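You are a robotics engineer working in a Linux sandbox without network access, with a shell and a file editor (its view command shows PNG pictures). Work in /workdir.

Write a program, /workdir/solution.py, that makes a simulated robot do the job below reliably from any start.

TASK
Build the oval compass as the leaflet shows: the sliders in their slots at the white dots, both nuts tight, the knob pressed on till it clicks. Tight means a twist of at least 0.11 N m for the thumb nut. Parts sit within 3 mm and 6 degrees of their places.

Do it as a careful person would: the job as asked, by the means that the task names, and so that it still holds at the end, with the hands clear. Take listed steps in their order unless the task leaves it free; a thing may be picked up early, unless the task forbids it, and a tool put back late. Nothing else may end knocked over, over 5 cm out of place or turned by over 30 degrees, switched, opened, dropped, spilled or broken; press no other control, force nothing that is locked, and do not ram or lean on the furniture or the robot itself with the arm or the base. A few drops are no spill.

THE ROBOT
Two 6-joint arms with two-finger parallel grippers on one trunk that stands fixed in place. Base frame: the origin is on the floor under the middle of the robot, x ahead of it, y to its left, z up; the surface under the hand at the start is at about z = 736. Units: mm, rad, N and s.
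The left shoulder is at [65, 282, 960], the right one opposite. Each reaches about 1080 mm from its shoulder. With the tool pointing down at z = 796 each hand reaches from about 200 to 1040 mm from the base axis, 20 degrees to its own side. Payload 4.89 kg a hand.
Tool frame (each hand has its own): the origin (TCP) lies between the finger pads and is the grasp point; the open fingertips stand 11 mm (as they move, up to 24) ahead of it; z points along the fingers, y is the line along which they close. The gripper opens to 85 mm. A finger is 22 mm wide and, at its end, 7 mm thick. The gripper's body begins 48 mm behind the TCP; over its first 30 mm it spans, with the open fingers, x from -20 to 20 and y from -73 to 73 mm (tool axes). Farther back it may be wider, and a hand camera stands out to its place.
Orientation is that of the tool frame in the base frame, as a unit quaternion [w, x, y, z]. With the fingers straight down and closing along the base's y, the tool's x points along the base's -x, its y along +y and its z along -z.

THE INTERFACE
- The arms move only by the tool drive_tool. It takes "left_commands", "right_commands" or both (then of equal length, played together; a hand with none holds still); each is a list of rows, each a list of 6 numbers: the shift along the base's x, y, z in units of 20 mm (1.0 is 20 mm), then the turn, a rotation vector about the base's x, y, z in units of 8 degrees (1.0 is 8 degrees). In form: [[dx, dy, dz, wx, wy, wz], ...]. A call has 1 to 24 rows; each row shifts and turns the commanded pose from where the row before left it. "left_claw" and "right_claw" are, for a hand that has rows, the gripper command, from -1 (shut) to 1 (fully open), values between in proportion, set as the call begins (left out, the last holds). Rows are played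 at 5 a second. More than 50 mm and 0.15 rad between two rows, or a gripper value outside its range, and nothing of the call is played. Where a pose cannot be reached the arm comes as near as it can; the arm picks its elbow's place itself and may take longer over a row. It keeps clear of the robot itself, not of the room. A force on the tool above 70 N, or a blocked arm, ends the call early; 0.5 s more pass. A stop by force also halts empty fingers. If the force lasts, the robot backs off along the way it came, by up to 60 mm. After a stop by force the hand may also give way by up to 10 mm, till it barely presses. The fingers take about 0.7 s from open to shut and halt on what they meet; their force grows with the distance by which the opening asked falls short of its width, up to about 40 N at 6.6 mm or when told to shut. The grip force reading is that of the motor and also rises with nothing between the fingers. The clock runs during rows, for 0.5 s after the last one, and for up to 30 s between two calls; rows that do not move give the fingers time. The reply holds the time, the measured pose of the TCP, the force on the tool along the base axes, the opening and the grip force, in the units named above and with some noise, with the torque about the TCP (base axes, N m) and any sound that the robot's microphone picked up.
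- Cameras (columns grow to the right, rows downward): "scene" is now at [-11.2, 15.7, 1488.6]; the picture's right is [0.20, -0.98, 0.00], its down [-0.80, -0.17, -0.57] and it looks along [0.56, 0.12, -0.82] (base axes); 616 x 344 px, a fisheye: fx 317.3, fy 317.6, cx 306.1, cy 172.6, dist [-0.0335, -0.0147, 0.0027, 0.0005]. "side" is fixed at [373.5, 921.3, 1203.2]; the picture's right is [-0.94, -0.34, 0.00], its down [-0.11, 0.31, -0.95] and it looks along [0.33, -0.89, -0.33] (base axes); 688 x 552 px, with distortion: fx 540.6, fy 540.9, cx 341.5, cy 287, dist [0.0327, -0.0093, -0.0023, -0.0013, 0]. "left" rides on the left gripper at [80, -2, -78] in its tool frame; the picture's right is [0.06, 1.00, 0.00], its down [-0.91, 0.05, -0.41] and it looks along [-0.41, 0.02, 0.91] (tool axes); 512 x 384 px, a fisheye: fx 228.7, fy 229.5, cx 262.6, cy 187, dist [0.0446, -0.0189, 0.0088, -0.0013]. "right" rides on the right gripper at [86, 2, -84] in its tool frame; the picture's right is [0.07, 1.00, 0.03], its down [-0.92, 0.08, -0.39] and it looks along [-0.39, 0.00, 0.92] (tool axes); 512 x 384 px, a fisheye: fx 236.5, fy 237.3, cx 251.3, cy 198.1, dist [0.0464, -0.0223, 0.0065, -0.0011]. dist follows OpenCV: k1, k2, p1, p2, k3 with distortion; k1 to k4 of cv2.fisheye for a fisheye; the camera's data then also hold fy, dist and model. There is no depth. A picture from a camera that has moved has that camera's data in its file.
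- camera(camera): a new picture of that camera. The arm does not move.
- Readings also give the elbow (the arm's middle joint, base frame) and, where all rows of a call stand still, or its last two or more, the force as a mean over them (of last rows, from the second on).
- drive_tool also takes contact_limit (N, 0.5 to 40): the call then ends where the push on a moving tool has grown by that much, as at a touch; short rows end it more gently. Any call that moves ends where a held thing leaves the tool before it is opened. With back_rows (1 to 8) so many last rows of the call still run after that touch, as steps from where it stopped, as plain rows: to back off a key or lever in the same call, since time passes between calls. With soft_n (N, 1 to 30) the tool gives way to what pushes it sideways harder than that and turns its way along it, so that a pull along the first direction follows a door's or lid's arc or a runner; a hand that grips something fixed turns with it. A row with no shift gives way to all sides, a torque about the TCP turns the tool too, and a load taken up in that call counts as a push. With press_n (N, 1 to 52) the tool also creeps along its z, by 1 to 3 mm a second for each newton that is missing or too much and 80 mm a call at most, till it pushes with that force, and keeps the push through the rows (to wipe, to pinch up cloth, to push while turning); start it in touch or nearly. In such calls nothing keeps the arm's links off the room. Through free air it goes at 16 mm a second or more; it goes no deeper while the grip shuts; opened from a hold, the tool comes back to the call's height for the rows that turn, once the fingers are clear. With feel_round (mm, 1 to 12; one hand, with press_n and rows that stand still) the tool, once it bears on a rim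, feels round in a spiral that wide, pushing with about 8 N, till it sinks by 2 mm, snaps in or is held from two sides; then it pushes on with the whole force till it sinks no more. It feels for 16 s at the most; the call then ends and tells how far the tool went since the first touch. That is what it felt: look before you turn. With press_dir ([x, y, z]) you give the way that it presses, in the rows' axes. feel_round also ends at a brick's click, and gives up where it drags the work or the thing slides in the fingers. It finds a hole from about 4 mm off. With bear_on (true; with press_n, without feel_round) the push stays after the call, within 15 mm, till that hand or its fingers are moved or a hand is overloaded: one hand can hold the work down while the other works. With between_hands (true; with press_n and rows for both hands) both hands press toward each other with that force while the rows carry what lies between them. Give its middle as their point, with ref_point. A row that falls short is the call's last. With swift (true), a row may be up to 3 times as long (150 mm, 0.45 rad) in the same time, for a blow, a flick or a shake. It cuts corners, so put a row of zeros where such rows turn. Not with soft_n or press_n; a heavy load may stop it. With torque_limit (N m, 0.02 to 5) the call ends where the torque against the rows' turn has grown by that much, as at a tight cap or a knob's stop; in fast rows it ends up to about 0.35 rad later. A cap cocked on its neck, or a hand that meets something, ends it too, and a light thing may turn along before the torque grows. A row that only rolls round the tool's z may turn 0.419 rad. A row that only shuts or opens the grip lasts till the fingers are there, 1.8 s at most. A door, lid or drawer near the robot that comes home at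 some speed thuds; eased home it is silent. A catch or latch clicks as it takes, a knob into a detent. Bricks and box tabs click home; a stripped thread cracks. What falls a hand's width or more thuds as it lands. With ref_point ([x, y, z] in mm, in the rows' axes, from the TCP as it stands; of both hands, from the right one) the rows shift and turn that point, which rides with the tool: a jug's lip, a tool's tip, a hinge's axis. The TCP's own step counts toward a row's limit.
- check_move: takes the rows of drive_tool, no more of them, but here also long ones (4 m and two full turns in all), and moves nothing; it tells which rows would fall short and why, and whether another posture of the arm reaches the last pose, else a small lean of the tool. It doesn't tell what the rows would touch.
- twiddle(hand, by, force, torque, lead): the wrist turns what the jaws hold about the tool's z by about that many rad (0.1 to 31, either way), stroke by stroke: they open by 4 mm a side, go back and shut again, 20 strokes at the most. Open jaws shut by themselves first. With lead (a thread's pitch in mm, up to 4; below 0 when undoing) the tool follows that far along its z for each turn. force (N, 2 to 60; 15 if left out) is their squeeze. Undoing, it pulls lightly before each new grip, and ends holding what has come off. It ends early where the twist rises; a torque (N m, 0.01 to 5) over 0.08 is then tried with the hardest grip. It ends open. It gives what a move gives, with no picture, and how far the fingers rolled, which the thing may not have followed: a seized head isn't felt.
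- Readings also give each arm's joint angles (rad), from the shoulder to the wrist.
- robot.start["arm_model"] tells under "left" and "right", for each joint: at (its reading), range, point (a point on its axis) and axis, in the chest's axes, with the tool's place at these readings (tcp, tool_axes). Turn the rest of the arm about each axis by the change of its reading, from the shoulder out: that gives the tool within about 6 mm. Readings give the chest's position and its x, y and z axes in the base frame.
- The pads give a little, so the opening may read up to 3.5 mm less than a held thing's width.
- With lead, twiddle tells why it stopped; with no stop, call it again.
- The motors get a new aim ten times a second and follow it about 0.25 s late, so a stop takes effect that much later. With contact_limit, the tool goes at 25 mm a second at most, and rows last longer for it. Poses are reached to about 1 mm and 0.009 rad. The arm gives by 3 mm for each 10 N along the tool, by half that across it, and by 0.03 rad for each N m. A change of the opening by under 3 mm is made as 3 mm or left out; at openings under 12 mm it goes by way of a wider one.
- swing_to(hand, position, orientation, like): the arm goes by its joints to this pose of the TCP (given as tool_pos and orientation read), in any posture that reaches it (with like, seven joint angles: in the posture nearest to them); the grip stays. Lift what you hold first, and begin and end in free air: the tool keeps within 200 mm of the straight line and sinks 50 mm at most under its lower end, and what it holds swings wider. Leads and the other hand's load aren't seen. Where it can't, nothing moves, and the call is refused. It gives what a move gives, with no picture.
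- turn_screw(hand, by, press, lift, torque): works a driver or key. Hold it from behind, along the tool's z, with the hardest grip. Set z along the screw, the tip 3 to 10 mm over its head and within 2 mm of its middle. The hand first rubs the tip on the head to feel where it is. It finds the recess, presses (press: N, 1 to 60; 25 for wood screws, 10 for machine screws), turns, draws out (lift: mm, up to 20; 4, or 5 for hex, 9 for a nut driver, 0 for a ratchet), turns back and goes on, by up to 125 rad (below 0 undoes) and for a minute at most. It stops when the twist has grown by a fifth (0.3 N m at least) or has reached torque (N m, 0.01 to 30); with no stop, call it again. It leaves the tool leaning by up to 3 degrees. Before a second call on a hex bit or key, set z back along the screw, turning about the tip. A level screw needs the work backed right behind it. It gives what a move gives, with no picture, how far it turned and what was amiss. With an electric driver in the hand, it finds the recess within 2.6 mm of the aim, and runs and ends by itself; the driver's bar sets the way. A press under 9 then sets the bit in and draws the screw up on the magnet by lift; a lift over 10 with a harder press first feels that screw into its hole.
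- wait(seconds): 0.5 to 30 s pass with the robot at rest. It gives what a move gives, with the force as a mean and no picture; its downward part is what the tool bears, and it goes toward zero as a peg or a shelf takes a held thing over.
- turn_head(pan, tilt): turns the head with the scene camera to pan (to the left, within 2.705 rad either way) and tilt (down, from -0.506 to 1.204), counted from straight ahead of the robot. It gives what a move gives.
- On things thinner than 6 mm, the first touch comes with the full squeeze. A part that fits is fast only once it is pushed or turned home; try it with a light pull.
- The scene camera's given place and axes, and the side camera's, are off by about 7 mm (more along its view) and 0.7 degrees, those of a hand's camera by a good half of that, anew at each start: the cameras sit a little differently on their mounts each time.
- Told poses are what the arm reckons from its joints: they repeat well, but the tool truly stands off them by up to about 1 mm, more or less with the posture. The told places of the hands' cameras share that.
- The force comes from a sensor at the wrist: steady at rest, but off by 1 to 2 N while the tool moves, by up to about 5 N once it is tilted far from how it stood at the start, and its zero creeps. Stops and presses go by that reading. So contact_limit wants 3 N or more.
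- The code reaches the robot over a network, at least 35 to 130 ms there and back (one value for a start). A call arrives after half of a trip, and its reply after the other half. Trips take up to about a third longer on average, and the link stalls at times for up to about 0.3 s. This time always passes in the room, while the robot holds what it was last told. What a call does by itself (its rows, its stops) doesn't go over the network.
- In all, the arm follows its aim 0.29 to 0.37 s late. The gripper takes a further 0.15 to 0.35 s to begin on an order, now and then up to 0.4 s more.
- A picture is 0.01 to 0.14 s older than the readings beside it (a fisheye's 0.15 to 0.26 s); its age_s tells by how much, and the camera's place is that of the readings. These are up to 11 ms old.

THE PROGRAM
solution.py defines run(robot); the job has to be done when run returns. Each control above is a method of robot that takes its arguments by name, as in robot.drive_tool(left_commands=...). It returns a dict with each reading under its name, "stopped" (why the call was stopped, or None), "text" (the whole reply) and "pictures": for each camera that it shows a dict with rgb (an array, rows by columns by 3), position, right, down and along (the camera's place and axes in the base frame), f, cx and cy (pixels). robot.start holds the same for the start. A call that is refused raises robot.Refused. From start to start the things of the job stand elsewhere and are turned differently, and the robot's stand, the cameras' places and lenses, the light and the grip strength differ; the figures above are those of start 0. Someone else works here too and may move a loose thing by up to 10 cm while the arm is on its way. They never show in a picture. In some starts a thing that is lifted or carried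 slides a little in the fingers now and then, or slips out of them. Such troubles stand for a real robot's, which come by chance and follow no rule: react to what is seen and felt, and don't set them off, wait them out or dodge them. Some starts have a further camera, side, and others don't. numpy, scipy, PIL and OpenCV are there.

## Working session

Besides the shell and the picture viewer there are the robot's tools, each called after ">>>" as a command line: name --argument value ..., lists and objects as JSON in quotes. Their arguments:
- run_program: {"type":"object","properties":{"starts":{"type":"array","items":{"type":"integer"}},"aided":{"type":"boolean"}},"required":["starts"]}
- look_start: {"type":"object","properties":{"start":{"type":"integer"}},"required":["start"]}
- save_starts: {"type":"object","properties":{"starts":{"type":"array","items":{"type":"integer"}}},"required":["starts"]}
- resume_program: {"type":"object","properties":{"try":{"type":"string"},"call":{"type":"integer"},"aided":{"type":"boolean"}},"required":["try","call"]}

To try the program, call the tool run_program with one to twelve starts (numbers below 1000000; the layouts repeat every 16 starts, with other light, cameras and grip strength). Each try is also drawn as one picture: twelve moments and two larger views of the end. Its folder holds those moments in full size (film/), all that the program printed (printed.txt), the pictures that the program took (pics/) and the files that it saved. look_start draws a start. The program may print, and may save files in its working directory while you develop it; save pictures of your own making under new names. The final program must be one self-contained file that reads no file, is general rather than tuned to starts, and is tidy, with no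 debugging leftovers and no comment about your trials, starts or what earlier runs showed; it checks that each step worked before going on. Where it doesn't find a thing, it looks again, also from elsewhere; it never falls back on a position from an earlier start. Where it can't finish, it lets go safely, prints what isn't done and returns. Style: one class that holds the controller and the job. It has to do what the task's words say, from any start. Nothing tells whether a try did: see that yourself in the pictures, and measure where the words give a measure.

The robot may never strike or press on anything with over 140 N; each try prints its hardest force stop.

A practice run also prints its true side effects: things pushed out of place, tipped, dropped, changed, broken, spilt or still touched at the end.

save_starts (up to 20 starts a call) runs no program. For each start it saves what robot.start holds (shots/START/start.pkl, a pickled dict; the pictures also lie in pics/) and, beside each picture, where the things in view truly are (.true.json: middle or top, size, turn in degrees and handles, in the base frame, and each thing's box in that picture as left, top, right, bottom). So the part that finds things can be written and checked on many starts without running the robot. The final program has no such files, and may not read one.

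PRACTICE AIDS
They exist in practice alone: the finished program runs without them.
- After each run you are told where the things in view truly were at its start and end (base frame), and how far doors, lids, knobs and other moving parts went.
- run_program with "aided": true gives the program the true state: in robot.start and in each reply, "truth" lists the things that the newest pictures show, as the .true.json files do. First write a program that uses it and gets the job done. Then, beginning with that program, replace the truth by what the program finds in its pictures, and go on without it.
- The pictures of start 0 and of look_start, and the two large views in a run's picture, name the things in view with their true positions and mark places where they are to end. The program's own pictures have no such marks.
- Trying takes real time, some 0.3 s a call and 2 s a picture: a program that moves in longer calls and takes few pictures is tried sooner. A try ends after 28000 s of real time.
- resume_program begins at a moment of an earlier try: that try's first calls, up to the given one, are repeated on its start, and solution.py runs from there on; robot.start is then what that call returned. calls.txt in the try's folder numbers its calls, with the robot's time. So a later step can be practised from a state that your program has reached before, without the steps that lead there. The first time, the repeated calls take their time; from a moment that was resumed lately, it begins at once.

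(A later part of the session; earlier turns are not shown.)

```bash
cd /workdir && sed -n 420,780p src/d_job.py
```

```text
        """Measures the disc's place on its rim, and its heading on the dots while they show."""
        found = sight_disc(view)
        if found.score < 0.2:
            return False
        self.shift_assembly(shift(found.place - self.disc.pose[:3, 3]) @ self.disc.pose)
        pose, match = self.fit([view], "disc", self.disc.pose, (5, 5, 0, 0, 0, 0),
                               hidden=self.placed([self.held, self.arm]))
        dots = at_height(view, sight_dots(view, pose[:3, 3]), DISC_TOP * self.scale)
        self.shift_assembly(pose if self.arm.seated else fit_dots(pose, dots, self.scale))
        return match > 0.4

    def see_slider(self, view, slider, seat):
        """Measures a slider in its slot, on its neck and stud."""
        offsets = np.arange(-44, 45, 2)
        poses = np.array([self.on(self.disc, seat @ shift(x, 0, 0)) for x in offsets])
        necks = carry_each(poses, block([(12, 2), (6, 2)], NECK_TOP, NECK_TOP) * self.scale)
        votes = sample(view.masks["slider"][0], project(view, necks)).mean(1)
        guess = poses[np.argmax(votes - 1e-3 * np.abs(offsets))]
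        slider.pose, match = fit_pose([view], self.bodies("slider")[1:], guess, (5, 0.5, 0, 0, 0, 1),
                                      pivot=guess)
        return match > 0.45

    def sight_arm(self, view):
        """Of all poses that the studs let the arm take on the disc, the one most like the view."""
        def count(kind, poses, points):
            pixels = project(view, carry_each(poses, self.scale * np.array(points)))
            return sample(view.masks[kind][0] & view.clear, pixels).sum(1)

        def best(poses):
            votes = count("arm", poses, within) - count("arm", poses, around)
            for nut, x in zip(self.nuts, STUD_HOLES):
                votes += nut.fast * count("nut", poses, circle(10, ARM_TOP + NUT_TOP, x))
            return poses[np.argmax(votes - 0.1 * length((poses - self.arm.pose)[:, :3, 3]))]

        within = [(x, y, ARM_TOP) for x in range(-82, 83, 4) for y in (-8, 8)]
        around = along_loop(block([(88, 14)], ARM_TOP, ARM_TOP)[[0, 2, 6, 4]], 4)[0]
        swings = np.array([resized(swung(angle), self.scale) for angle in range(-72, 88, 3)])
        rough = best((self.disc.pose @ twists(2)[:, None] @ swings).reshape(-1, 4, 4))
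        return best(rough @ [shift(x, y, 0) for x in range(-16, 17) for y in range(-2, 3)])

    def see_arm(self, view):
        """Measures the arm on its studs, and with it the parts that it carries and links. Its free
        end may droop a little."""
        riders = [(part, inv(self.arm.pose) @ part.pose) for part in self.parts[4:] if part.seated]
        guess, hidden = self.sight_arm(view), self.placed([self.held])
        covers = [body for part, mount in riders for body in self.bodies(part.kind, guess @ mount)]
        holes = [] if self.pencil.seated else [HOLES["arm"][-1] * self.scale]
        pivot = guess @ shift(STUD_HOLES[1] * self.scale, 0, 0)
        pose, match = fit_pose([view], self.bodies("arm"), guess, (6, 6, 0.3, 0, 2, 6), holes,
                               hidden + covers, (9, 6, 4, 3, 2), pivot)
        if match < 0.4:
            return False
        self.arm.pose = pose
        for part, mount in riders:
            part.pose = level(pose @ mount)
        studs = [self.on(self.arm, shift(x, 0, 0)) for x in STUD_HOLES]
        for i, nut in enumerate(self.nuts):
            if nut.seated:
                pose, match = fit_pose([view], self.bodies("nut"), nut.pose, (3, 3, 0, 0, 0, 0),
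                                       hidden=hidden)
                if match > 0.5 and length((pose - studs[i])[:2, 3]) < 4:
                    studs[i] = nut.pose = pose
                elif nut.fast and not self.held:
                    return False
        near, far = ((stud - self.disc.pose)[:3, 3] * (X + Y) for stud in studs)
        spokes = np.array([np.cross(Z, near), far])
        bearing = heading(spokes @ spokes.sum(0) @ spokes)
        self.disc.pose = fit_slots(view, shift(self.disc.pose[:3, 3]) @ turn(Z, bearing), self.scale,
                                   self.placed(self.parts[3:]))
        for slider, seat, stud in zip(self.sliders, SLIDER_SEATS, studs):
            slider.pose = self.on(self.disc, seat)
            slider.pose[:2, 3] = stud[:2, 3]
        return True

    def inspect(self, place, attitude=None):
        """Looks down on a place on the disc and measures what has been built so far."""
        for tries in range(4):
            point = self.on(self.disc, place)[:3, 3]
            if self.arm.seated or not self.held:
                attitude = self.across(point, self.arm) if self.arm.seated else self.upright(point)
                anew = tries > 0 or self.retrying
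                attitude = attitude @ turn(Z, anew * self.chance.uniform(-30, 30))
            view = self.look_at(point, attitude, (145 if self.held else 165) + 30 * tries)
            if self.see_disc(view) and length(self.on(self.disc, place)[:3, 3] - point) < 20:
                if not self.arm.seated or self.see_arm(view):
                    return view
        raise RuntimeError("the compass does not look as it should")

    def check(self, place):
        """Inspects a place on the disc with a hand that can also work there."""
        self.use(self.hand_for(self.on(self.disc, place)[:3, 3]))
        return self.inspect(place)

    def confirm(self, part, place):
        """Checks that a part stands at its place on the arm. From above, the pencil's outline is
        much like its empty hole, so its colour has to show too."""
        for back in (35, 0):
            view = self.check(ARM_SEAT @ place @ shift(-back * np.sign(place[0, 3]), 0, 0))
            pose, match = self.fit([view], part.kind, part.pose, (2, 2, 1, 2, 2, 0))
            inside = draw(view, [carry(pose, body) for body in coloured(part.kind, self.scale)])
            shows = view.masks[part.kind][0][inside].sum() > 0.3 * inside.sum()
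            if match > 0.55 and (shows or part is not self.pencil):
                return
        part.seated = False
        raise RuntimeError(f"the {part.kind} is not in its place")

    def astray(self, part, seat):
        """How far a part stands from its seat on the disc, seen from above."""
        return length((part.pose - self.on(self.disc, seat))[:2, 3])

    # ------------------------------------------------------------ choosing grips and places

    def grips(self, part, pose):
        """Every way to take the part when it lies in this pose."""
        poses = [pose @ turn(Z, twist) for twist in range(0, 180, SYMMETRY[part.kind])]
        slope = pose[2, 1]
        if part is self.arm and abs(slope) > 0.1:
            poses += [raised(pose @ spin(-np.arcsin(slope) * X), -11 * self.scale * abs(slope))]
        ways = itertools.product(poses, HOLDS[part.kind], LEANS)
        return [grip for grip in (self.grip_on(part, *one) for one in ways) if grip]

    def grip_on(self, part, pose, hold, lean):
        """The grip with this hold and lean, if there is room for it: the tool's pose in the part's
        frame, and how the part rests once it is put down. A grip from its underside can only lay
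        it down; any other can stand it up."""
        canted = turn(Z, hold.angle) @ turn(Y, hold.cant)
        tips = shift(hold.point * self.scale) @ canted @ turn(Y, lean) @ DOWN
        stands = abs(lean) < 80
        lying = RESTS[part.kind][:2][-1]
        rest = self.grounded(part, turn(Z, hold.angle) @ inv(canted) if stands else lying)
        frames, width = (pose @ tips, rest @ tips), hold.width * self.scale
        if any(frame[2, 2] > -0.3 or abs(frame[2, 1]) > 0.4 for frame in frames):
            return None
        floors = (1.2 + (part is not self.disc) * self.ground(frames[0][:3, 3]),
                  hold.floor * self.scale if stands else 1.0)
        depth = min(hold.depth, *((frame[2, 3] - floor - np.abs(frame[2, :2]) @ (11, width / 2 + 12))
                                  / -frame[2, 2] for frame, floor in zip(frames, floors)))
        tool = tips @ shift(0, 0, depth - tip_length(width))
        bite = depth + np.abs(turn(Y, lean + hold.cant)[::2, 2]) @ hold.face
        if bite < 2 or not clears_table(np.array([pose, rest]) @ tool):
            return None
        cost = (hold.cost + 0.5 * (hold.depth - depth) + 2 * max(5 - bite, 0) + 10 * (lean != 0)
                + 40 * abs(frames[0][2, 1]) + 0.15 * max(abs(lean), angle_between(frames[0][:3, 2], -Z))
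                + (0 if stands else 10 if self.perched(part) else 120 if abs(pose[2, 2]) < 0.5 else 60))
        true = stands if part is self.pencil else part.pose[2, 2] > 0.997 and lean == hold.cant == 0
        return SimpleNamespace(pose=pose, tool=tool, rest=rest, width=width, gap=width + hold.play,
                               cost=cost, true=true and not self.perched(part))

    def choose_grip(self, part, seat, change_cost):
        """The best hand and grip. The grip is `direct` if it can take the part to its seat at once."""
        grips, heights, choices = self.grips(part, part.pose), self.obstacles(part), []
        tools = np.array([grip.pose @ grip.tool for grip in grips])
        seats = np.zeros((0, 4, 4)) if seat is None else seat @ twists(SYMMETRY[part.kind])
        for hand in HANDS if grips else ():
            costs = (effort(hand, heights, tools, grips[0].gap) + change_cost * (hand != self.hand)
                     + 30 * (hand not in self.calibrated) + 8 * part.misses.count(hand)
                     + self.chance.uniform(0, 8 * len(part.misses), len(grips)))
            for cost, grip in zip(costs, grips):
                if cost < np.inf:
                    direct = grip.true and in_reach(hand, seats @ grip.tool).any()
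                    choices.append((cost + grip.cost + 50 * (not direct), hand, grip, direct))
        if not choices:
            part.pose = part.pose if part is self.disc or self.perched(part) else None
            part.misses.append(self.hand)
            raise RuntimeError(f"no hand can take the {part.kind} as it lies")
        _, hand, grip, direct = min(choices, key=first)
        grip.direct = direct
        return hand, grip

    def best_twist(self, seat):
        """Of the turns with which the held part fills its seat, the one that suits the hand best."""
        choices = twists(SYMMETRY[self.held.kind])
        heights = self.obstacles(self.held, self.disc, self.arm, *self.sliders)
        costs = effort(self.hand, heights, seat @ choices @ self.grip.tool, self.grip.gap)
        return choices[costs.argmin()]

    def free_spot(self):
        """The best pose in which to put the held part down: clear of all else and of the compass
        and, if it is to lie, turned so that the next grip can stand it up."""
        part, grip = self.held, self.grip
        rest = self.grounded(part, grip.pose) if part is self.pencil else grip.rest
        spots = (SPOTS[:, None] @ twists(30)).reshape(-1, 4, 4)
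        poses = spots @ rest
        heights, ring = self.obstacles(part), circle(DISC_RADIUS + 8, DISC_TOP) * self.scale
        lane = np.vstack([carry(self.disc.pose, ring), carry(self.work_place, ring)])
        reserved = [lane] + self.bodies("arm", self.work_place @ resized(ARM_SEAT, self.scale))
        costs = crowding(with_bodies(heights, reserved), np.diag([1, 1, 0, 1]) @ poses,
                         self.filling(part.kind)[::3], (15, 30, 50))
        costs += 0.02 * length((poses - part.pose)[:, :2, 3])
        costs += 0.01 * length((poses - self.work_place)[:, :2, 3])
        costs += 0.05 * np.maximum(length(poses[:, :3, 3] - MID_TABLE) - 220, 0)
        costs += sum(8 * ~reaches_down(hand, poses[:, :3, 3] + 25 * X) for hand in HANDS)
        if rest[2, 2] < 0.9:
            tools = [one.pose @ one.tool for one in self.grips(part, rest) if one.rest[2, 2] > 0.9]
            costs += sum(20 / len(tools) * ~in_reach(self.hand, spots @ tool) for tool in tools)
            costs += 0.04 * length(poses[:, :3, 3] - MID_TABLE)
        best = np.argsort(costs + 1e4 * ~in_reach(self.hand, poses @ grip.tool))[:300]
        costs = costs[best] + effort(self.hand, heights, poses[best] @ grip.tool, grip.gap)
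        return poses[best[costs.argmin()]]

    def movable(self):
        """The parts that can be set aside, the arm first."""
        parts = (self.arm, self.knob, *self.nuts, *self.sliders)
        return [part for part in parts if part.pose is not None]

    def in_the_way(self, part, poses):
        """For each of these poses of the disc: whether a part hinders moving it or building there."""
        points, centres = carry(part.pose, self.filling(part.kind)), poses[:, :3, 3]
        ends = (poses @ resized(ARM_SEAT @ shift(PENCIL_HOLE, 0, 0), self.scale))[:, :3, 3]
        from_rim = passing_distance(points, self.disc.pose[:3, 3], centres) - DISC_RADIUS * self.scale
        return (from_rim < 12) | (passing_distance(points, centres, ends) < 28)

    def hinders(self, part):
        return self.in_the_way(part, self.work_place[None])[0]

    def best_work_place(self):
        """The disc's best pose for building: both hands must reach all of it, and there must be room
        on its way there, round it, round the arm's end and for the circling camera."""
        start = self.disc.pose
        poses = np.vstack([[start], *(SPOTS[:, None] @ resized(start, 0) @ twists(30))])
        heights, changes = self.obstacles(self.disc, *self.movable()), poses - start
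        ground = np.vstack([circle(r, 0, count=r // 4) for r in (20, 50, 80)]) * self.scale
        end = carry(ARM_SEAT, circle(20, 0, PENCIL_HOLE, 6)) * (X + Y) * self.scale
        room = np.vstack([ground, end, circle(150, 100, count=24)])
        costs = crowding(heights, poses, room, (15, 30, 50))
        for share in np.linspace(0.2, 1, 5):
            costs += 3 * crowding(heights, start + share * changes * (0, 0, 0, 1), ground, (0,))
        corners = carry_each(poses, np.vstack([circle(80, 0, count=8), end.mean(0)]))
        corners[1:] += 15 * X
        costs += sum(300 * ~reaches_down(hand, corners).all(1) for hand in HANDS)
        costs += sum(25 * self.in_the_way(part, poses) for part in self.movable())
        costs += 0.4 * np.maximum(np.abs(poses[:, 1, 3]) - 160, 0)
        costs[1:] += 20 + 0.03 * length(changes[1:, :3, 3]) + 3 * length(changes[1:, :3, 0])
        return poses[costs.argmin()]

    # ------------------------------------------------------------ picking and placing

    def find(self, part, seat=None):
        """Measures the part with the hand that suits it best; returns that hand's best grip."""
        hand, change_cost = None, 6
        for _ in range(6):
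            if part.pose is None:
                self.survey()
                continue
            place = self.middle(part)
            hand = hand or self.hand_for(place)
            if hand not in self.calibrated:
                self.calibrate(hand)
            self.use(hand)
            if part is self.disc:
                self.chart(self.inspect(np.eye(4)))
            elif not self.examine(part):
                self.look_alikes.append((part.kind, place))
                part.pose = hand = None
                continue
            elif len(part.misses) > 1 and part.kind in PERCHES:
                self.shove(part)
                continue
            elif part is self.arm and part.pose[2, 2] < 0.45:
                self.topple_arm()
                continue
            hand, grip = self.choose_grip(part, seat, change_cost)
            if hand == self.hand:
                return grip
            change_cost += 30
        raise RuntimeError(f"the {part.kind} is not to be found")

    def pusher(self, place, ahead, lean):
        """The tool's pose with its shut fingers at this place, ready to push that way. With a lean
        it reaches farther out, but has to stand back a little."""
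        frame = self.leaning(place + lean * (Z - ahead) / 4, lean) @ turn(Z, heading(ahead))
        tools = frame @ twists(180) @ raised(DOWN, tip_length(4))
        return tools[np.abs(roll_of(self.hand, tools)).argmin()]

    def plan_shove(self, part, ahead, lean):
        """A shove that way, off the disc and down its steps: what speaks against it, and the poses
        of the tool."""
        points, heights = carry(part.pose, self.filling(part.kind)), self.obstacles(part)
        middle = (points.min(0) + points.max(0)) / 2
        distance = next(far for far in itertools.count(56 + 2 * lean, 4)
                        if self.radius(middle + far * ahead) > DISC_RADIUS + 45)
        motions = np.array([shift(far * ahead) for far in range(0, distance, 4)])
        behind = middle - (((middle - points) @ ahead).max() + 16) * ahead
        tools = motions @ self.pusher(behind * (X + Y), ahead, lean)
        lifts = depths_in(heights, 5, tools, hand_points(4)).max(1) + 1.5
        tools[:, 2, 3] += lifts
        remoteness = length(middle + distance * ahead - MID_TABLE)
        cost = (crowding(heights, motions, points[::3] + 2 * Z).sum() / 4 + distance / 10 + 2 * lean
                + crowding(heights, motions[-1:], points[::3] * (X + Y), (10, 25, 40))[0]
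                + remoteness / 10 + max(remoteness - 280, 0)
                + 10 * max(lifts.max() - middle[2], 0) + self.chance.uniform(0, 10))
        return cost if in_reach(self.hand, tools).all() else np.inf, tools

    def shove(self, part):
        """Pushes a part that cannot be taken where it lies towards free table, as far as it goes."""
        part.misses.clear()
        cost, tools = min((self.plan_shove(part, ahead, lean)
                           for ahead in circle(1, 0, count=24) for lean in PUSH_LEANS), key=first)
        if cost < np.inf:
            self.travel(raised(tools[0], 30), gap=4)
            self.probe(tools[0], 3.0)
            with suppress(RuntimeError):
                self.move(*tools[1:], step=5, contact_limit=10)
            self.rise(30)
            part.pose = shift((self.pose() - tools[0])[:2, 3], 0) @ part.pose

    def topple_arm(self):
        """Tips an arm that stands on its edge or on its pin over, towards its underside. The push
        is brisk and rising; where there is no room for that, a slow one slides it clear first."""
        place = carry(self.arm.pose, (-3, 0, ARM_TOP / 2)) - 7.5 * Z
        ahead = unit(np.cross(Z, self.arm.pose[:3, 0]))
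        ahead *= -1 if ahead @ self.arm.pose[:3, 2] > 0 else 1
        tools = np.array([self.pusher(place - 30 * ahead, ahead, lean) for lean in PUSH_LEANS])
        push = shift(34 * ahead + 21 * Z)
        tool = tools[np.argmax(in_reach(self.hand, tools) & in_reach(self.hand, push @ tools))]
        self.travel(raised(tool, 32), gap=4)
        if self.probe(tool, 3.0) < 4:
            self.move(push @ tool, step=45)
        else:
            self.probe(shift(25 * ahead) @ tool)
        self.rise(20)

    def close_on(self, part, width):
        self.drive([STILL] * 2, gap=0)
        if not -3.5 < self.reading("finger_gap") - width < 4:
            raise RuntimeError(f"the jaws did not close on the {part.kind}")

    def grasp(self, part, grip):
        """Comes down round the part and closes on it."""
        pose = grip.pose @ grip.tool
        top = np.vstack(self.placed([part]))[:, 2].max()
        above = raised(pose, max(top + 12 - carry(pose, tip_length(grip.gap) * Z)[2], 22))
        part.misses.append(self.hand)
        self.travel(above, grip.gap)
        if part is self.disc:
            self.align(above)
        if self.probe(pose, 3.0) > 3.5:
            raise RuntimeError(f"the fingers met something on their way to the {part.kind}")
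        self.close_on(part, grip.width)
        part.misses.clear()
        grip.tool = grip.tool @ shift((inv(pose) @ self.pose())[:3, 3] * (X + Z))

    def pick(self, part, grip):
        self.grasp(part, grip)
        self.held, self.grip = part, grip
        from_holder = part is self.pencil and part.pose[2, 2] > 0.9
        self.rise(PENCIL_LIFT if from_holder else LIFT, step=6.0)
        if from_holder:
            self.see_held(self.snap())

    def let_go(self, play=10.0):
        """Opens the jaws a little and draws the hand up, clear of the part."""
        tall, self.held = self.held is self.pencil, None
        self.drive([STILL] * 2, gap=self.reading("finger_gap") + play)
        self.rise(55 if tall else 30)

    def lower(self, pose):
        """Lowers the held part towards a pose; returns how far over it the part touched down."""
        self.travel(raised(pose @ self.grip.tool, PENCIL_LIFT if self.held is self.pencil else LIFT))
        return self.probe(raised(pose @ self.grip.tool, -6)) - 6
```

```bash
cd /workdir && sed -n 780,1100p src/d_job.py
```

```text
    def put_down(self):
        """Sets what the hand holds on a free spot of the table, upright if the grip allows it. The
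        pencil goes back into its holder if it can. An arm that touches down early is upside down."""
        part, grip, spot = self.held, self.grip, self.grip.pose
        height = self.lower(spot) if part is self.pencil and spot[2, 2] > 0.9 else np.inf
        if height > 3.5:
            spot = self.free_spot()
            height = self.lower(spot)
        self.let_go(grip.gap - grip.width)
        part.pose = spot
        if part is self.arm and height > 7:
            part.pose = raised(spot, height - 3)
            self.topple_arm()

    def set_aside(self, part):
        """Moves a loose part to a free spot, if a closer look shows it in the way of the compass."""
        grip = self.find(part)
        if self.hinders(part):
            self.pick(part, grip)
            self.put_down()

    def fetch(self, part, seat):
        """Takes the part in a grip that can seat it, by way of the table where it has to."""
        for _ in range(5):
            grip = self.find(part, seat)
            self.pick(part, grip)
            if grip.direct:
                return
            self.put_down()
        raise RuntimeError(f"the {part.kind} does not come to stand where it can be taken")

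    def insert(self, aim, depth):
        """Lowers the held part from `depth` over its seat, where the tool is at `aim`, and tells
        whether it went in. On a stud it feels for the hole; elsewhere a push would tip the disc."""
        on_stud = self.held.kind in ("arm", "nut", "knob")
        self.travel(raised(aim, depth + 20))
        if self.probe(raised(aim, depth + 4), 4.0) > 3:
            raise RuntimeError(f"something lies on the {self.held.kind}'s place")
        self.align(raised(aim, depth + 4))
        self.probe(raised(aim, -6 if on_stud else -0.5), 1.5)
        for search in ({}, {"feel_round": 4}) if on_stud else ():
            if 3.5 < (self.pose() - aim)[2, 3] < depth + 3:
                self.drive([STILL] * 4, press_n=8, **search)
                self.unload()
        return -4.5 < (self.pose() - aim)[2, 3] < 3.5

    def install(self, part, seat_of, viewpoint, depth):
        """Fetches the part, measures both it and the compass anew and lowers it into its seat,
        which `seat_of` gives by the newest measures."""
        self.fetch(part, seat_of())
        twist = self.best_twist(seat_of())
        for tries in range(3):
            self.see_held(self.inspect(viewpoint, seat_of() @ twist @ self.grip.tool))
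            aside = shift(self.chance.uniform(-0.6, 0.6, 2) * tries, 0)
            self.clicked = False
            if self.insert(aside @ seat_of() @ twist @ self.grip.tool, depth * self.scale):
                return
        raise RuntimeError(f"the {part.kind} does not go into its place")

    def nudge(self, part, pose, tips, width):
        """Takes a built-in part with the fingertips at this place on it and slides it to a pose."""
        tools = resized(tips, self.scale) @ twists(180) @ DOWN @ shift(0, 0, -tip_length(width))
        tool = tools[np.abs(roll_of(self.hand, pose @ tools)).argmin()]
        start = shift(part.pose[:2, 3], pose[2, 3]) @ resized(level(part.pose), 0)
        grip = SimpleNamespace(pose=start, tool=tool, width=width * self.scale, gap=width + 10)
        self.grasp(part, grip)
        self.probe(pose @ inv(start) @ self.pose())
        self.let_go()
        part.pose = pose

    # ------------------------------------------------------------ the leaflet's steps

    def lay_out_disc(self):
        """Brings the disc to where both hands can work on it, and calibrates their cameras there."""
        if not self.movable():
            self.survey()
        if self.arm.pose is None:
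            self.find(self.arm)
        waiting = list(HANDS)
        for _ in range(16):
            self.work_place = self.best_work_place()
            hindrances = [part for part in self.movable() if self.hinders(part)]
            if hindrances:
                self.set_aside(hindrances[0])
            elif not np.allclose(self.work_place, self.disc.pose):
                self.move_disc()
            elif waiting:
                self.calibrate(waiting.pop(waiting.index(self.hand) if self.hand in waiting else 0))
            else:
                return
        raise RuntimeError("the disc does not come to lie where it can be built on")

    def move_disc(self):
        """Carries the disc low over the table to the work place and turns it there, as far as one
        grip can take it, and lays it flat before letting go."""
        expected = carry(self.disc.pose, DOTS)
        grip = self.find(self.disc)
        if length(carry(self.disc.pose, DOTS) - expected).max() > 8:
            return
        start, shares = self.disc.pose, np.linspace(0, 1, 13)[1:]
        shove, yaw = (self.work_place - start)[:3, 3], heading((inv(start) @ self.work_place)[:3, 0])
        poses = ([shift(share * shove) @ start for share in shares]
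                 + [shift(shove) @ start @ turn(Z, share * yaw) for share in shares if abs(yaw) > 5])
        self.pick(self.disc, grip)
        tools = (raised(pose @ grip.tool, LIFT) for pose in poses)
        tools = itertools.takewhile(lambda tool: in_reach(self.hand, tool, 0), tools)
        self.move(*tools, step=5, contact_limit=8)
        self.probe(raised(self.pose(), -LIFT - 7), 1.5, force=18)
        self.unload()
        self.let_go(grip.gap - grip.width)
        self.chart(self.inspect(np.eye(4)))

    def fit_slider(self, index):
        slider, seat = self.sliders[index], SLIDER_SEATS[index]
        run_in = SLOT_ENTRY - length(seat[:2, 3])
        if not slider.seated:
            self.install(slider, lambda: self.on(self.disc, seat @ shift(run_in, 0, 0)),
                         shift(10, -10, DISC_TOP), DISC_TOP - SLOT_FLOOR)
            self.held, slider.seated = None, True
            self.drive([STILL] * 2, gap=STUD_WIDTH + 14)
            self.close_on(slider, STUD_WIDTH)
            self.probe(shift(-run_in * self.scale * self.on(self.disc, seat)[:3, 0]) @ self.pose(), 3.0)
            self.let_go()
        for tries in range(4):
            views = (self.check(seat @ shift(x, 0, 0)) for x in (-12, 15))
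            if (not any(self.see_slider(view, slider, seat) for view in views)
                    or self.astray(slider, seat) > (run_in - 5) * self.scale and tries > 0):
                slider.seated = False
                raise RuntimeError("the slider is not in its slot")
            if self.astray(slider, seat) < 0.8 + 0.2 * tries:
                return
            self.nudge(slider, self.on(self.disc, seat), shift(0, 0, 12) @ turn(Z, 90), STUD_WIDTH)
        raise RuntimeError("the slider does not stay at its dots")

    def fit_arm(self):
        def seat():
            near, far = (self.on(slider, shift(0, 0, NECK_TOP))[:3, 3] for slider in self.sliders)
            return (shift((near + far) / 2) @ turn(Z, heading(far - near))
                    @ shift(-np.mean(STUD_HOLES) * self.scale, 0, 0))

        if not self.arm.seated:
            if self.retrying:
                self.set_aside(self.arm)
                self.fit_slider(0)
                self.fit_slider(1)
            self.install(self.arm, seat, shift(10, -15, DISC_TOP), STUD_TOP - NECK_TOP)
            self.arm.seated = True
            self.let_go()
        self.true_up()

    def true_up(self):
        """Checks that the sliders stand at their dots, and swings the arm till they do. The pencil,
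        once it is in, shows their error enlarged."""
        marks = [*zip(self.sliders, SLIDER_SEATS), (self.pencil, ARM_SEAT @ shift(PENCIL_HOLE, 0, 0))]
        for tries in range(5):
            self.check(ARM_SEAT @ shift(-10, 0, ARM_TOP))
            if all(self.astray(part, seat) < 1.6 + 0.25 * tries for part, seat in marks if part.seated):
                return
            height, width = (15, KNOB_WIDTH) if self.knob.seated else (9, STUD_WIDTH)
            riders = [(part, inv(self.arm.pose) @ part.pose) for part in self.parts[4:] if part.seated]
            self.nudge(self.arm, self.on(self.disc, ARM_SEAT), shift(PIN, 0, height), width)
            for part, mount in riders:
                part.pose = self.arm.pose @ mount
        raise RuntimeError("the sliders do not stay at their dots")

    def fit_nut(self, index):
        nut, place = self.nuts[index], shift(STUD_HOLES[index], 0, ARM_TOP + THREAD_LENGTH)
        if not nut.seated:
            self.install(nut, lambda: self.on(self.arm, place), ARM_SEAT @ place,
                         STUD_TOP - NECK_TOP - ARM_TOP - THREAD_LENGTH)
            self.held, nut.seated, nut.turns = None, True, 0.0
            self.count_turns(nut, 0.0)
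        elif not nut.fast:
            self.confirm(nut, place)
            self.travel(raised(self.round_nut(nut, 0.0), 22), NUT_WIDTH * self.scale + 10)
            if self.probe(self.round_nut(nut, 0.0)) > 3:
                raise RuntimeError("the fingers met something on their way to the nut")
        if not nut.fast:
            self.run_down(nut)
            self.let_go(8)
        self.true_up()

    def count_turns(self, nut, angle):
        """Follows the nut along its thread as it is turned by this angle."""
        nut.turns += angle / (2 * np.pi)
        left = np.clip(THREAD_LENGTH - nut.turns * THREAD_PITCH, 0, THREAD_LENGTH)
        nut.pose = shift(nut.pose[:2, 3], (ARM_SEAT[2, 3] + ARM_TOP + left) * self.scale)

    def round_nut(self, nut, roll):
        """The tool's pose with the fingers round the nut's head."""
        return self.upright(nut.pose[:3, 3] + (5.5 + tip_length(NUT_WIDTH)) * Z, roll)

    def take_nut(self, nut, roll):
        """Opens round the nut, rolls the wrist to this angle and centres it on the nut."""
        self.unload()
        rows = rolling(roll - roll_of(self.hand, self.pose()))
        self.drive([STILL] + rows, gap=NUT_WIDTH * self.scale + 8)
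        self.align(self.round_nut(nut, roll))

    def stroke(self, nut, angle, twist):
        """Turns the nut by an angle, or till it resists with this twist; tells whether it did. A
        push on it keeps the disc from turning along."""
        width = NUT_WIDTH * self.scale
        self.take_nut(nut, -angle / 2)
        stopped = self.drive([STILL] + rolling(angle), gap=width - 3.5, press_n=8, torque_limit=twist)
        if self.reading("finger_gap") < width - 2.5:
            raise RuntimeError("the jaws did not close on the nut")
        self.count_turns(nut, roll_of(self.hand, self.pose()) + angle / 2)
        return bool(stopped)

    def tighten(self, nut):
        """Turns on in small steps; tells whether the twist at the wrist got high enough."""
        self.take_nut(nut, -1.0)
        self.drive([STILL] * 5, gap=0, press_n=15)
        slack = self.reading("moment")[2]
        for _ in range(20):
            self.drive(rolling(0.035))
            if self.reading("moment")[2] - max(slack, 0) > TIGHT_TWIST:
                self.unload()
                return True
        return False

    def run_down(self, nut):
        """Screws the nut tight. One that binds before it is down is screwed back for a new start."""
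        if not any(self.stroke(nut, STROKE, 0.1) and self.tighten(nut) for _ in range(12)):
            raise RuntimeError("the nut does not get tight")
        if nut.turns * THREAD_PITCH < 0.5 * THREAD_LENGTH:
            for _ in range(int(nut.turns * 2 * np.pi / STROKE) + 1):
                self.stroke(nut, -STROKE, 0.5)
            nut.turns = max(nut.turns, 0.0)
            raise RuntimeError("the nut binds before it is down")
        nut.fast = True

    def fit_knob(self):
        place = shift(PIN, 0, ARM_TOP)
        if not self.knob.seated:
            self.install(self.knob, lambda: self.on(self.arm, place), ARM_SEAT @ place,
                         PIN_TOP - ARM_TOP)
            self.knob.seated = True
            self.let_go()
            self.knob.pose = self.on(self.arm, place)
        for _ in range(3):
            if not self.knob.fast:
                self.confirm(self.knob, place)
                self.press_knob()
        self.true_up()

    def press_knob(self):
        """Presses on the knob with shut fingers, harder each time, till it clicks."""
        top = self.upright(self.on(self.knob, shift(0, 0, KNOB_TOP))[:3, 3] + tip_length(0) * Z)
        self.travel(raised(top, 14), gap=0)
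        self.align(raised(top, 8))
        if not 0.5 < self.probe(raised(top, -5), 1.5) < 10:
            raise RuntimeError("the knob is not on its pin")
        for force in (20, 30, 40, 52):
            if not self.clicked:
                self.drive([STILL] * 6, press_n=force)
        self.unload()
        self.rise(25)
        self.knob.fast = self.clicked

    def fit_pencil(self):
        place = shift(PENCIL_HOLE, 0, ARM_TOP - COLLAR_FOOT)
        if not self.pencil.seated:
            self.install(self.pencil, lambda: self.on(self.arm, place),
                         ARM_SEAT @ shift(40, 0, ARM_TOP), COLLAR_FOOT)
            self.pencil.seated = True
            self.let_go()
            self.pencil.pose = self.on(self.arm, place)
        self.confirm(self.pencil, shift(PENCIL_HOLE - 15, 0, ARM_TOP))
        self.true_up()

    # ------------------------------------------------------------ the job

    def recover(self):
        """Leaves the hand empty and clear of the work. From high up, where its own length or the
        other arm may have stopped it, it goes back over the middle of the table."""
        height = self.pose()[2, 3]
        if height > 150:
            self.move(self.upright(MID_TABLE + max(height, 230) * Z))
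        if self.held and self.held is not self.disc:
            self.put_down()
        elif height <= 150:
            self.let_go()

    def attempt(self, name, step, *arguments):
        """Tries a step till it works, with a new look round now and then; tells whether it did."""
        for tries in range(TRIES + 1):
            self.retrying = tries > 0
            try:
                if self.retrying:
                    self.recover()
                if tries % 5 == 4 and step != self.park:
                    self.survey()
                if tries < TRIES:
                    step(*arguments)
                    return True
            except (RuntimeError, self.robot.Refused) as trouble:
                print(f"{name}: {trouble}")
        return False

    def build(self):
        steps = [("disc", self.lay_out_disc), ("first slider", self.fit_slider, 0),
                 ("second slider", self.fit_slider, 1), ("arm", self.fit_arm),
                 ("first nut", self.fit_nut, 0), ("second nut", self.fit_nut, 1),
                 ("knob", self.fit_knob), ("pencil", self.fit_pencil)]
        self.attempt("making room", self.park)
        self.hand = HANDS[1]
        while steps and self.attempt(*steps[0]):
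            del steps[0]
        self.attempt("hands clear", self.park)
        undone = [step[0] for step in steps] or ["the knob's click"] * (not self.knob.fast)
        print("Not done: " + ", ".join(undone) if undone else "The compass is built.")


def run(robot):
    CompassBuilder(robot).build()
```

```bash
cd /workdir && cat src/a_geometry.py; cat src/z_debug.py
```

```text
"""Builds the oval compass: disc, two sliders, drawing arm, two nuts, knob and pencil.

Lengths are in mm and poses are 4 x 4 matrices. The parts' shapes are given for a kit of
scale 1; the scale of the kit at hand is measured on the disc's white dots.
"""
import itertools
from contextlib import suppress
from operator import itemgetter
from types import SimpleNamespace

import cv2
import numpy as np
from numpy.linalg import inv
from scipy import ndimage
from scipy.optimize import least_squares
from scipy.spatial import cKDTree
from scipy.spatial.transform import Rotation

HANDS = ("left", "right")
SIDE = {"left": 1.0, "right": -1.0}
X, Y, Z = np.eye(3)
DOWN = np.diag([-1.0, 1.0, -1.0, 1.0])
first = itemgetter(0)


# ---------------------------------------------------------------- geometry

def shift(*offset):
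    pose = np.eye(4)
    pose[:3, 3] = np.hstack(offset)
    return pose


def spin(rotation_vector):
    pose = np.eye(4)
    pose[:3, :3] = cv2.Rodrigues(np.asarray(rotation_vector, float))[0]
    return pose


def turn(axis, degrees):
    return spin(axis * np.radians(degrees))


def raised(pose, height):
    return shift(0, 0, height) @ pose


def resized(pose, scale):
    return shift(pose[:3, 3] * (scale - 1)) @ pose


def carry(pose, points):
    return np.asarray(points, float) @ pose[:3, :3].T + pose[:3, 3]


def carry_each(poses, points):
    return np.asarray(points, float) @ poses[:, :3, :3].transpose(0, 2, 1) + poses[:, None, :3, 3]


def length(vectors):
    return np.linalg.norm(vectors, axis=-1)


def unit(vectors):
    return vectors / (length(vectors)[..., None] + 1e-12)


def wrap(degrees, period=360.0):
    return (degrees + period / 2) % period - period / 2


def heading(vector):
    return np.degrees(np.arctan2(vector[1], vector[0]))


def angle_between(u, v):
    return np.degrees(np.arccos(np.clip(np.sum(unit(u) * unit(v), axis=-1), -1, 1)))


def level(pose):
    """The pose with its place and heading kept and its lean taken out."""
    return shift(pose[:3, 3]) @ turn(Z, heading(pose[:3, 0]))


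def twists(step):
    return np.array([turn(Z, angle) for angle in range(0, 360, step)])


def passing_distance(points, start, ends):
    """How near, seen from above, each line from the start to one of the ends comes to the points."""
    lines, offsets = (ends - start)[..., None, :2], (points - start[..., None, :])[..., :2]
    shares = np.clip(np.sum(offsets * lines, -1) / (np.sum(lines ** 2, -1) + 1e-9), 0, 1)
    return length(offsets - shares[..., None] * lines).min(-1)


def circle(radius, z, x=0.0, count=32):
    angles = np.arange(count) * 2 * np.pi / count
    return np.c_[x + radius * np.cos(angles), radius * np.sin(angles), np.full(count, z)]


def turned(*profile, x=0.0):
    """A convex body of revolution, from (radius, height) pairs."""
    return np.vstack([circle(radius, z, x) for radius, z in profile])


def block(quarter, low, high):
    """A convex prism, from the corners of one quarter of its outline."""
    return np.array([(sx * x, sy * y, z) for x, y in quarter
                     for sx in (-1, 1) for sy in (-1, 1) for z in (low, high)], float)


# ---------------------------------------------------------------- the kit

DISC_RADIUS, PLATFORM_RADIUS, SLOT_FLOOR, DISC_TOP, SLOT_ENTRY = 78.0, 55.5, 8.0, 16.0, 71.5
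DOTS = np.array([(-14, -40, DISC_TOP), (14, -40, DISC_TOP),
                 (30, -14, DISC_TOP), (30, 14, DISC_TOP)])
NECK_TOP, STUD_TOP, ARM_TOP, PIN_TOP = 8.5, 28.5, 6.0, 17.0
NUT_TOP, KNOB_TOP, COLLAR_FOOT, PENCIL_IN_HOLDER = 14.0, 24.0, 21.0, 14.5
STUD_WIDTH, NUT_WIDTH, KNOB_WIDTH = 6.0, 24.6, 18.0
STUD_HOLES, PIN, PENCIL_HOLE = (-72.5, -22.5), 17.5, 72.5
THREAD_LENGTH, THREAD_PITCH = 6.0, 1.0

# Places on the disc. A slider's x points out of its slot.
SLIDER_SEATS = (shift(0, -40, SLOT_FLOOR) @ turn(Z, -90), shift(30, 0, SLOT_FLOOR))


def swung(degrees):
    """The arm's pose on the disc when it is swung by this much from where the leaflet has it."""
    bearing = heading((30, 40)) - degrees
    return (shift(0, -50 * np.sin(np.radians(bearing)), SLOT_FLOOR + NECK_TOP) @ turn(Z, bearing)
            @ shift(-STUD_HOLES[0], 0, 0))


ARM_SEAT = swung(0)

# Each part is a union of convex bodies; its origin is the middle of its underside.
BODIES = {
    "disc": [np.vstack([circle(DISC_RADIUS, z, count=96) for z in (2, SLOT_FLOOR)]),
             turned((PLATFORM_RADIUS, SLOT_FLOOR), (PLATFORM_RADIUS, DISC_TOP))],
    "slider": [block([(14, 6), (10, 8)], 0, 4.2), block([(14, 2.6), (10, 4.6)], 4.2, NECK_TOP),
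               turned((3, NECK_TOP), (3, 27), (1.9, STUD_TOP))],
    "arm": [block([(84.5, 11)], 0, ARM_TOP), turned((3, ARM_TOP), (3, 15.5), (1.8, PIN_TOP), x=PIN)],
    "nut": [turned((7, 0), (7, 4.5)), turned((12.45, 4.5), (12.45, NUT_TOP))],
    "knob": [turned((9, 0), (9, 21), (5.5, KNOB_TOP))],
    "pencil": [turned((3.5, 33), (3.5, 76)), turned((7.6, COLLAR_FOOT), (7.6, 33)),
               turned((0.3, 0), (3.5, 12), (3.5, COLLAR_FOOT))],
}
# How many of its bodies make a part's outline, and the least and most area that its colour covers.
OUTLINED = {"disc": 1, "slider": 3, "arm": 2, "nut": 2, "knob": 1, "pencil": 2}
AREA = {"slider": (140, 800), "arm": (900, 6000), "nut": (170, 900), "knob": (140, 750),
        "pencil": (60, 1100)}
# The kind that a part is most easily taken for, and how much brighter than the table it looks.
RIVAL = {"slider": "nut", "nut": "slider"}
SHINE = {"slider": (0.3, 9), "nut": (-9, 0.1)}
# Rims of the holes that show dark.
HOLES = {
    "arm": [circle(3.4, ARM_TOP, x) for x in STUD_HOLES] + [circle(3.9, ARM_TOP, PENCIL_HOLE)],
    "nut": [circle(3.2, NUT_TOP)],
}
# The ways in which a part can rest, the upright one first.
RESTS = {
    "disc": [np.eye(4)],
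    "slider": [np.eye(4), shift(0, 0, 8.7) @ turn(X, 102), shift(0, 0, 14) @ turn(Y, 90)],
    "arm": [shift(0, 0, height) @ turn(X, roll)
            for height, roll in ((0, 0), (11, 90), (11, -90), (12.4, 131), (12.4, -131))],
    "nut": [np.eye(4), shift(0, 0, 12.4) @ turn(Y, 90), shift(0, 0, NUT_TOP) @ turn(Y, 180)],
    "knob": [np.eye(4), shift(0, 0, 9) @ turn(Y, 90), shift(0, 0, KNOB_TOP) @ turn(Y, 180)],
    "pencil": [shift(0, 0, PENCIL_IN_HOLDER), shift(0, 0, 10.7) @ turn(Y, 95.5)],
}
# Further ways in which it can rest on the disc: on the rim, on the top, or with an edge in a slot.
PERCHES = {kind: [raised(rest, height) for rest in RESTS[kind] for height in (SLOT_FLOOR, DISC_TOP)]
           for kind in ("slider", "nut", "knob", "pencil")}
PERCHES["slider"] += [shift(0, 0, 13.9) @ turn(X, 51), shift(0, 0, 15.3) @ turn(X, 70)]
# The turn about its own z after which a part counts as the same.
SYMMETRY = {"disc": 360, "slider": 180, "arm": 360, "nut": 15, "knob": 15, "pencil": 15}


def shape(kind, scale):
    """The bodies that make a part's outline."""
    return [body * scale for body in BODIES[kind][:OUTLINED[kind]]]


def coloured(kind, scale):
    """The bodies that have the colour by which a part is told."""
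    return [turned((4.2, 33), (4.2, 76)) * scale] if kind == "pencil" else shape(kind, scale)


def middle_of(kind):
    corners = np.vstack(coloured(kind, 1))
    return (corners.min(0) + corners.max(0)) / 2


def holds(point, angles, width, depth, face=(11, 0), floor=1.0, cost=0.0, play=12.0, cants=(0,)):
    """Ways to hold a part: the jaws open by `play` more than its `width` and close on `point`,
    with their tips up to `depth` beyond it and no lower on the part than `floor`. What they close
    on reaches as far aside and up from the point as `face` says. With a cant, the part is put down
    leaning by that much, and rights itself."""
    return [SimpleNamespace(point=np.array(point, float), angle=angle, width=width, depth=depth,
                            face=face, floor=floor, cost=cost + 0.4 * abs(cant), play=play, cant=cant)
            for angle in angles for cant in cants]


HOLDS = {
    "disc": sum((holds(carry(turn(Z, angle), (0, 31.5, DISC_TOP)), (angle, angle + 180), 50.5, 5.5,
                       floor=9.5, play=5.5) for angle in (0, 90, 180, 270)), []),
    "slider": (holds((0, 0, 19), (0, 180), STUD_WIDTH, 7.5, (0, 6), floor=5.5)
               + holds((0, 0, 21), (90, 270), STUD_WIDTH, 9.5, (0, 4), floor=9, cost=12)
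               + holds((0, 0, 10.5), (90, 270), 28, 4, (0, 0), cost=12, cants=(22, -22))),
    "arm": sum((holds((x, 0, ARM_TOP), (0, 180), 22, 5, cost=abs(x + 10) / 8)
                for x in range(-70, 71, 15)), []),
    "nut": holds((0, 0, 9), (0, 180), NUT_WIDTH, 4, (3, 4), cants=(0, 22, -22)),
    "knob": holds((0, 0, 14), (0, 180), KNOB_WIDTH, 6, (2, 5)),
    "pencil": (holds((0, 0, 53), (0, 180), 7, 17, (1, 11), floor=35)
               + holds((0, 0, 44), (0, 180), 7, 8, (1, 14), floor=35, cost=7)
               + holds((0, 0, 27), (0, 180), 15.2, 5, (2, 0), floor=35, cost=5)),
}


# ---------------------------------------------------------------- the robot's build

TABLE_GUESS = 738.0
LEFT_SHOULDER = np.array([60.0, 420.0, 960.0 - TABLE_GUESS])
HAND_LENGTH, WRIST_OFFSET, WRIST_LINK, ARM_REACH, ROLL_REACH = 242.0, 134.0, 100.0, 797.0, 2.85
STIFFNESS = 2.8  # N for each mm that the arm gives along the tool


def tip_length(gap):
    """How far the fingertips stand ahead of the TCP at this opening."""
    return float(np.interp(gap, (0, 12, 25, 40, 60, 85), (24.2, 24.5, 24.0, 22.6, 18.9, 11.2)))


def gripper_bodies(gap):
    """Fingers, linkages and palm as convex bodies in the tool frame."""
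    inner, tip = gap / 2, tip_length(gap)
    finger = [(11, inner, tip), (11, inner + 7.5, tip), (11, inner + 14, tip - 8),
              (11, inner + 16, tip - 23), (11, inner, tip - 38), (12, inner + 18, tip - 38)]
    linkage = [(14, inner, tip - 38), (14, inner + 22, tip - 38), (14, inner + 42, tip - 50),
               (20, inner, tip - 50), (20, min(inner + 55, 75), -55), (20, 0, -55)]
    bodies = [np.array([(sx * x, sy * y, z) for x, y, z in body for sx in (-1, 0, 1)], float)
              for body in (finger, linkage) for sy in (-1, 1)]
    return bodies + [np.vstack([block([(20, 45)], -78, -48), block([(30, 60)], -80, -70)])]


def hand_points(gap):
    """Points that span the gripper, its camera and the wrist, in the tool frame."""
    camera = [(x, y, z) for x in (65, 87, 108) for y in (-22, 0, 22) for z in (-68, -108)]
    wrist = [circle(radius, z, count=10) for radius, z in ((42, -85), (45, -150), (60, -242))]
    return np.vstack(gripper_bodies(gap) + wrist + [camera])


def clears_table(poses):
    """Whether at all these tool poses everything behind the fingers stays off the table."""
    points = hand_points(30)
    return carry_each(poses, points[points[:, 2] < 0])[..., 2].min() > 8


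def wrist_axes(hand, places, aheads):
    """For tools at these places that point these ways: the tool's x and y at zero roll, the end
    of the forearm as seen from the shoulder, and the normal of the plane that the arm bends in."""
    wrist = places - HAND_LENGTH * aheads - LEFT_SHOULDER * (1, SIDE[hand], 1)
    offset = np.arcsin(WRIST_OFFSET / np.maximum(length(wrist[..., :2]), WRIST_OFFSET))
    bearing = np.arctan2(wrist[..., 1], wrist[..., 0]) + SIDE[hand] * offset
    normal = np.stack([-np.sin(bearing), np.cos(bearing), 0 * bearing], -1)
    x = unit(np.cross(normal, aheads))
    return x, np.cross(aheads, x), wrist + WRIST_LINK * x + SIDE[hand] * WRIST_OFFSET * normal, normal


def roll_of(hand, poses):
    x, y, _, _ = wrist_axes(hand, poses[..., :3, 3], poses[..., :3, 2])
    return np.arctan2(np.sum(poses[..., :3, 0] * y, -1), np.sum(poses[..., :3, 0] * x, -1))


def in_reach(hand, poses, headroom=40.0):
    """Whether the arm takes these tool poses with ease, with its wrist well over the table and
    away from the other arm."""
    aheads = poses[..., :3, 2]
    _, _, forearm, normal = wrist_axes(hand, poses[..., :3, 3], aheads)
    return ((length(forearm + headroom * Z) < ARM_REACH) & (length(forearm[..., :2]) > 280)
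            & (forearm[..., 2] + LEFT_SHOULDER[2] > 140) & (np.abs(roll_of(hand, poses)) < ROLL_REACH)
            & (np.abs(np.sum(aheads * normal, -1)) < 0.8) & (aheads[..., 2] < -0.3)
            & (SIDE[hand] * (poses[..., 1, 3] - HAND_LENGTH * aheads[..., 1]) > -360))


def overreach(hand, poses):
    """For each tool pose, the level step by which it lies beyond the arm's length."""
    forearm = wrist_axes(hand, poses[:, :3, 3], poses[:, :3, 2])[2]
    excess = length(forearm[:, :2]) - np.sqrt(ARM_REACH ** 2 - forearm[:, 2] ** 2)
    return unit(forearm * (X + Y)) * np.maximum(excess, 0)[:, None]


def reaches_down(hand, places):
    """Whether the hand can work at these places with its fingers straight down."""
    poses = np.tile(DOWN, np.shape(places)[:-1] + (1, 1))
    poses[..., :3, 3] = places * (X + Y) + 60 * Z
    return in_reach(hand, poses)


def way(hand, start, end, count):
    """Poses on a straight way between two, on which the wrist's roll stays within its range."""
    shares = np.linspace(0, 1, count + 1)[:, None]
    places, aheads = (start[:3, i] + shares * (end[:3, i] - start[:3, i]) for i in (3, 2))
    rolls = roll_of(hand, start) * (1 - shares) + roll_of(hand, end) * shares
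    x, y, _, _ = wrist_axes(hand, places, unit(aheads))
    x = x * np.cos(rolls) + y * np.sin(rolls)
    poses = np.tile(np.eye(4), (count + 1, 1, 1))
    poses[:, :3] = np.stack([x, np.cross(unit(aheads), x), unit(aheads), places], -1)
    return poses


def rows_between(hand, start, end, step):
    """The rows of drive_tool that lead from one pose to another, `step` mm at most in each."""
    count = max(1, int(np.ceil(length(end[:3, 3] - start[:3, 3]) / step)))
    while True:
        poses = way(hand, start, end, count)
        turns = Rotation.from_matrix(poses[1:, :3, :3] @ poses[:-1, :3, :3].transpose(0, 2, 1))
        if turns.magnitude().max() < 0.145:
            shifts = np.diff(poses[:, :3, 3], axis=0)
            return np.c_[shifts / 20, turns.as_rotvec(degrees=True) / 8].tolist()
        count += 1


def rolling(angle):
    """The rows that roll an upright tool about its own z by this angle, in rad."""
    count = max(1, int(np.ceil(abs(angle) / 0.4)))
    return [[0, 0, 0, 0, 0, -np.degrees(angle / count) / 8]] * count




CHAOS=()
OVER=85
import pickle, time, traceback, gzip
np.set_printoptions(suppress=True)
NAMES={'disc':'slotted disc','slider':'stud slider','arm':'drawing arm','nut':'thumb nut','knob':'guide knob','pencil':'collared pencil'}
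def fmt(x):
    if isinstance(x,SimpleNamespace):
        if hasattr(x,'kind'): return x.kind
        if hasattr(x,'rest'): return f"grip(lean {180-angle_between(x.tool[:3,2],Z):.0f} cost {x.cost:.1f} direct {getattr(x,'direct',None)} at {carry(x.tool,24*Z).round(1)})"
        if hasattr(x,'score'): return f"sight({x.score:.2f} {x.place.round()})"
        if hasattr(x,'rgb'): return f"v{x.n}"
        return 'ns'
    if isinstance(x,np.ndarray):
        if x.shape==(4,4): return f"<{x[:3,3].round(1)} h{heading(x[:3,0]):.1f} t{angle_between(x[:3,2],Z):.1f}>"
        return str(x.round(1)) if x.size<8 else 'arr'
    if isinstance(x,(tuple,list)): return '('+', '.join(map(fmt,x))+')' if len(x)<7 else f'[{len(x)}]'
    if isinstance(x,float): return f'{x:.2f}'
    return 'fn' if callable(x) else str(x)
def errs(s): return fmt([float(s.astray(p,q)) for p,q in [*zip(s.sliders,SLIDER_SEATS),(s.pencil,ARM_SEAT@shift(PENCIL_HOLE,0,0))] if p.seated])+f' disc h{heading(s.disc.pose[:3,0]):.1f}'
class Spy:
    def __init__(s,r): s.r=r; s.start=r.start; s.Refused=r.Refused; s.n=0; s.truth=[]
    def __getattr__(s,k):
        def f(**kw):
            out=getattr(s.r,k)(**kw); s.n+=1
            if k=='camera': s.truth=out.get('truth') or []; s.pic=out['pictures'][kw['camera']]
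            return out
        return f
class Debug(CompassBuilder):
    depth=0; nv=0; logf=None
    def log(s,*a):
        if Debug.logf is None: Debug.logf=open('log.txt','w')
        print(f"{s.robot.n:3d} {s.state['time']:5.0f}",' '*s.depth,*a,file=Debug.logf,flush=True)
    def versus(s,part):
        if part.pose is None: return f'{part.kind} None'
        c=np.vstack(s.bodies(part.kind)); lo=c.min(0)*(1,1,0); m=carry(part.pose,(lo+c.max(0))/2)+s.table[s.hand]*Z
        ts=[t for t in s.robot.truth if t['name']==NAMES[part.kind]]
        if not ts: return f'{part.kind} {fmt(part.pose)}'
        t=min(ts,key=lambda t:length(m-t['centre']))
        return f"{part.kind} {fmt(part.pose)} ERR {(m-t['centre']).round(1)} true yaw {t['yaw']} tilt {t['tilt']}"
    def snap(s):
        v=super().snap(); v.n=Debug.nv; Debug.nv+=1
        pic=dict(s.robot.pic); pic['rgb']=cv2.imencode('.png',np.asarray(pic['rgb'],np.uint8))[1]
        pickle.dump(dict(pic=pic,hand=s.hand,state={k:x for k,x in s.state.items() if k!='pictures'},truth=s.robot.truth,call=s.robot.n,
            me={k:(x.astype(np.uint16) if k=='heights' else x) for k,x in vars(s).items() if k not in('robot','state','depth')}),gzip.open(f'v{v.n:03d}.pkl','wb',1))
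        s.log(f'snap v{v.n}',s.hand,fmt(s.pose())); return v
    def drive(s,rows,gap=None,**k):
        try:
            if CHAOS and s.held and s.held.kind in CHAOS and not k and len(rows)>5:
                if not hasattr(Debug,'rng'): Debug.rng=np.random.default_rng(int(abs(s.robot.start['pictures']['left']['f'])*1000)); Debug.done=[]
                xy=s.held.pose[:2,3]+20*np.cumsum(np.array(rows)[:,:2],0)
                ok=[j for j in range(1,len(rows)-3) if length(xy[j]-s.disc.pose[:2,3])<OVER and length(xy[j]-xy[0])>3]
                if ok and not any(p is s.held for p in Debug.done) and Debug.rng.random()<0.5:
                    Debug.done.append(s.held); i=int(Debug.rng.choice(ok)); print('CHAOS',s.held.kind,s.robot.n)
                    super().drive(rows[:i]); super().drive(rows[i:i+4],s.reading('finger_gap')+5); super().drive([STILL]*2,0); rows=rows[i+4:]+[STILL]
            return super().drive(rows,gap,**k)
        finally:
            if k or s.state['stopped'] or s.state.get('heard') or gap==0: s.log('drive',len(rows),gap and round(gap,1),k,fmt(s.pose()),'F',s.reading('ft_force'),'M',s.reading('moment')[2],'gap',s.reading('finger_gap'),(s.state['stopped'] or '')[:70],s.state.get('heard') or '')
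def spy(name,after=None):
    def f(s,*a,**k):
        s.depth+=1
        try: out=getattr(CompassBuilder,name)(s,*a,**k)
        except RuntimeError as e:
            s.depth-=1; s.log(name,fmt(a),'RAISED',e); raise
        s.depth-=1; s.log(name,fmt(a),'->',fmt(out),after(s,*a) if after else ''); return out
    setattr(Debug,name,f)
for n in 'choose_grip probe insert put_down nudge tighten true_up lay_out_disc fit_slider fit_arm fit_nut fit_knob fit_pencil sight_part recover grasp best_work_place set_aside move_disc confirm stroke free_spot shove'.split(): spy(n)
spy('fit'); spy('align',lambda s,p:f'off {s.off_by(p):.2f}')
spy('measure',lambda s,p,*a:s.versus(p)); spy('see_disc',lambda s,v:s.versus(s.disc))
spy('see_slider',lambda s,v,p,*a:s.versus(p)+errs(s)); spy('see_arm',lambda s,v:s.versus(s.arm)+errs(s))
spy('see_held',lambda s,*v:s.versus(s.held))
spy('calibrate',lambda s,h:f"{s.mount[h][:3,3].round(2)} {(cv2.Rodrigues(s.mount[h][:3,:3])[0].ravel()*100).round(2)} table {s.table[h]:.2f} k {s.scale:.4f} ")
spy('survey',lambda s:'\n      '+'\n      '.join(s.versus(p) for p in s.parts))
def run(robot):
    t=time.time(); b=Debug(Spy(robot))
    try: b.build()
    except Exception: b.log(traceback.format_exc()); print('CRASH',traceback.format_exc()[-300:])
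    finally: print('views',Debug.nv,'real',round(time.time()-t),'cpu',round(time.process_time()))
```

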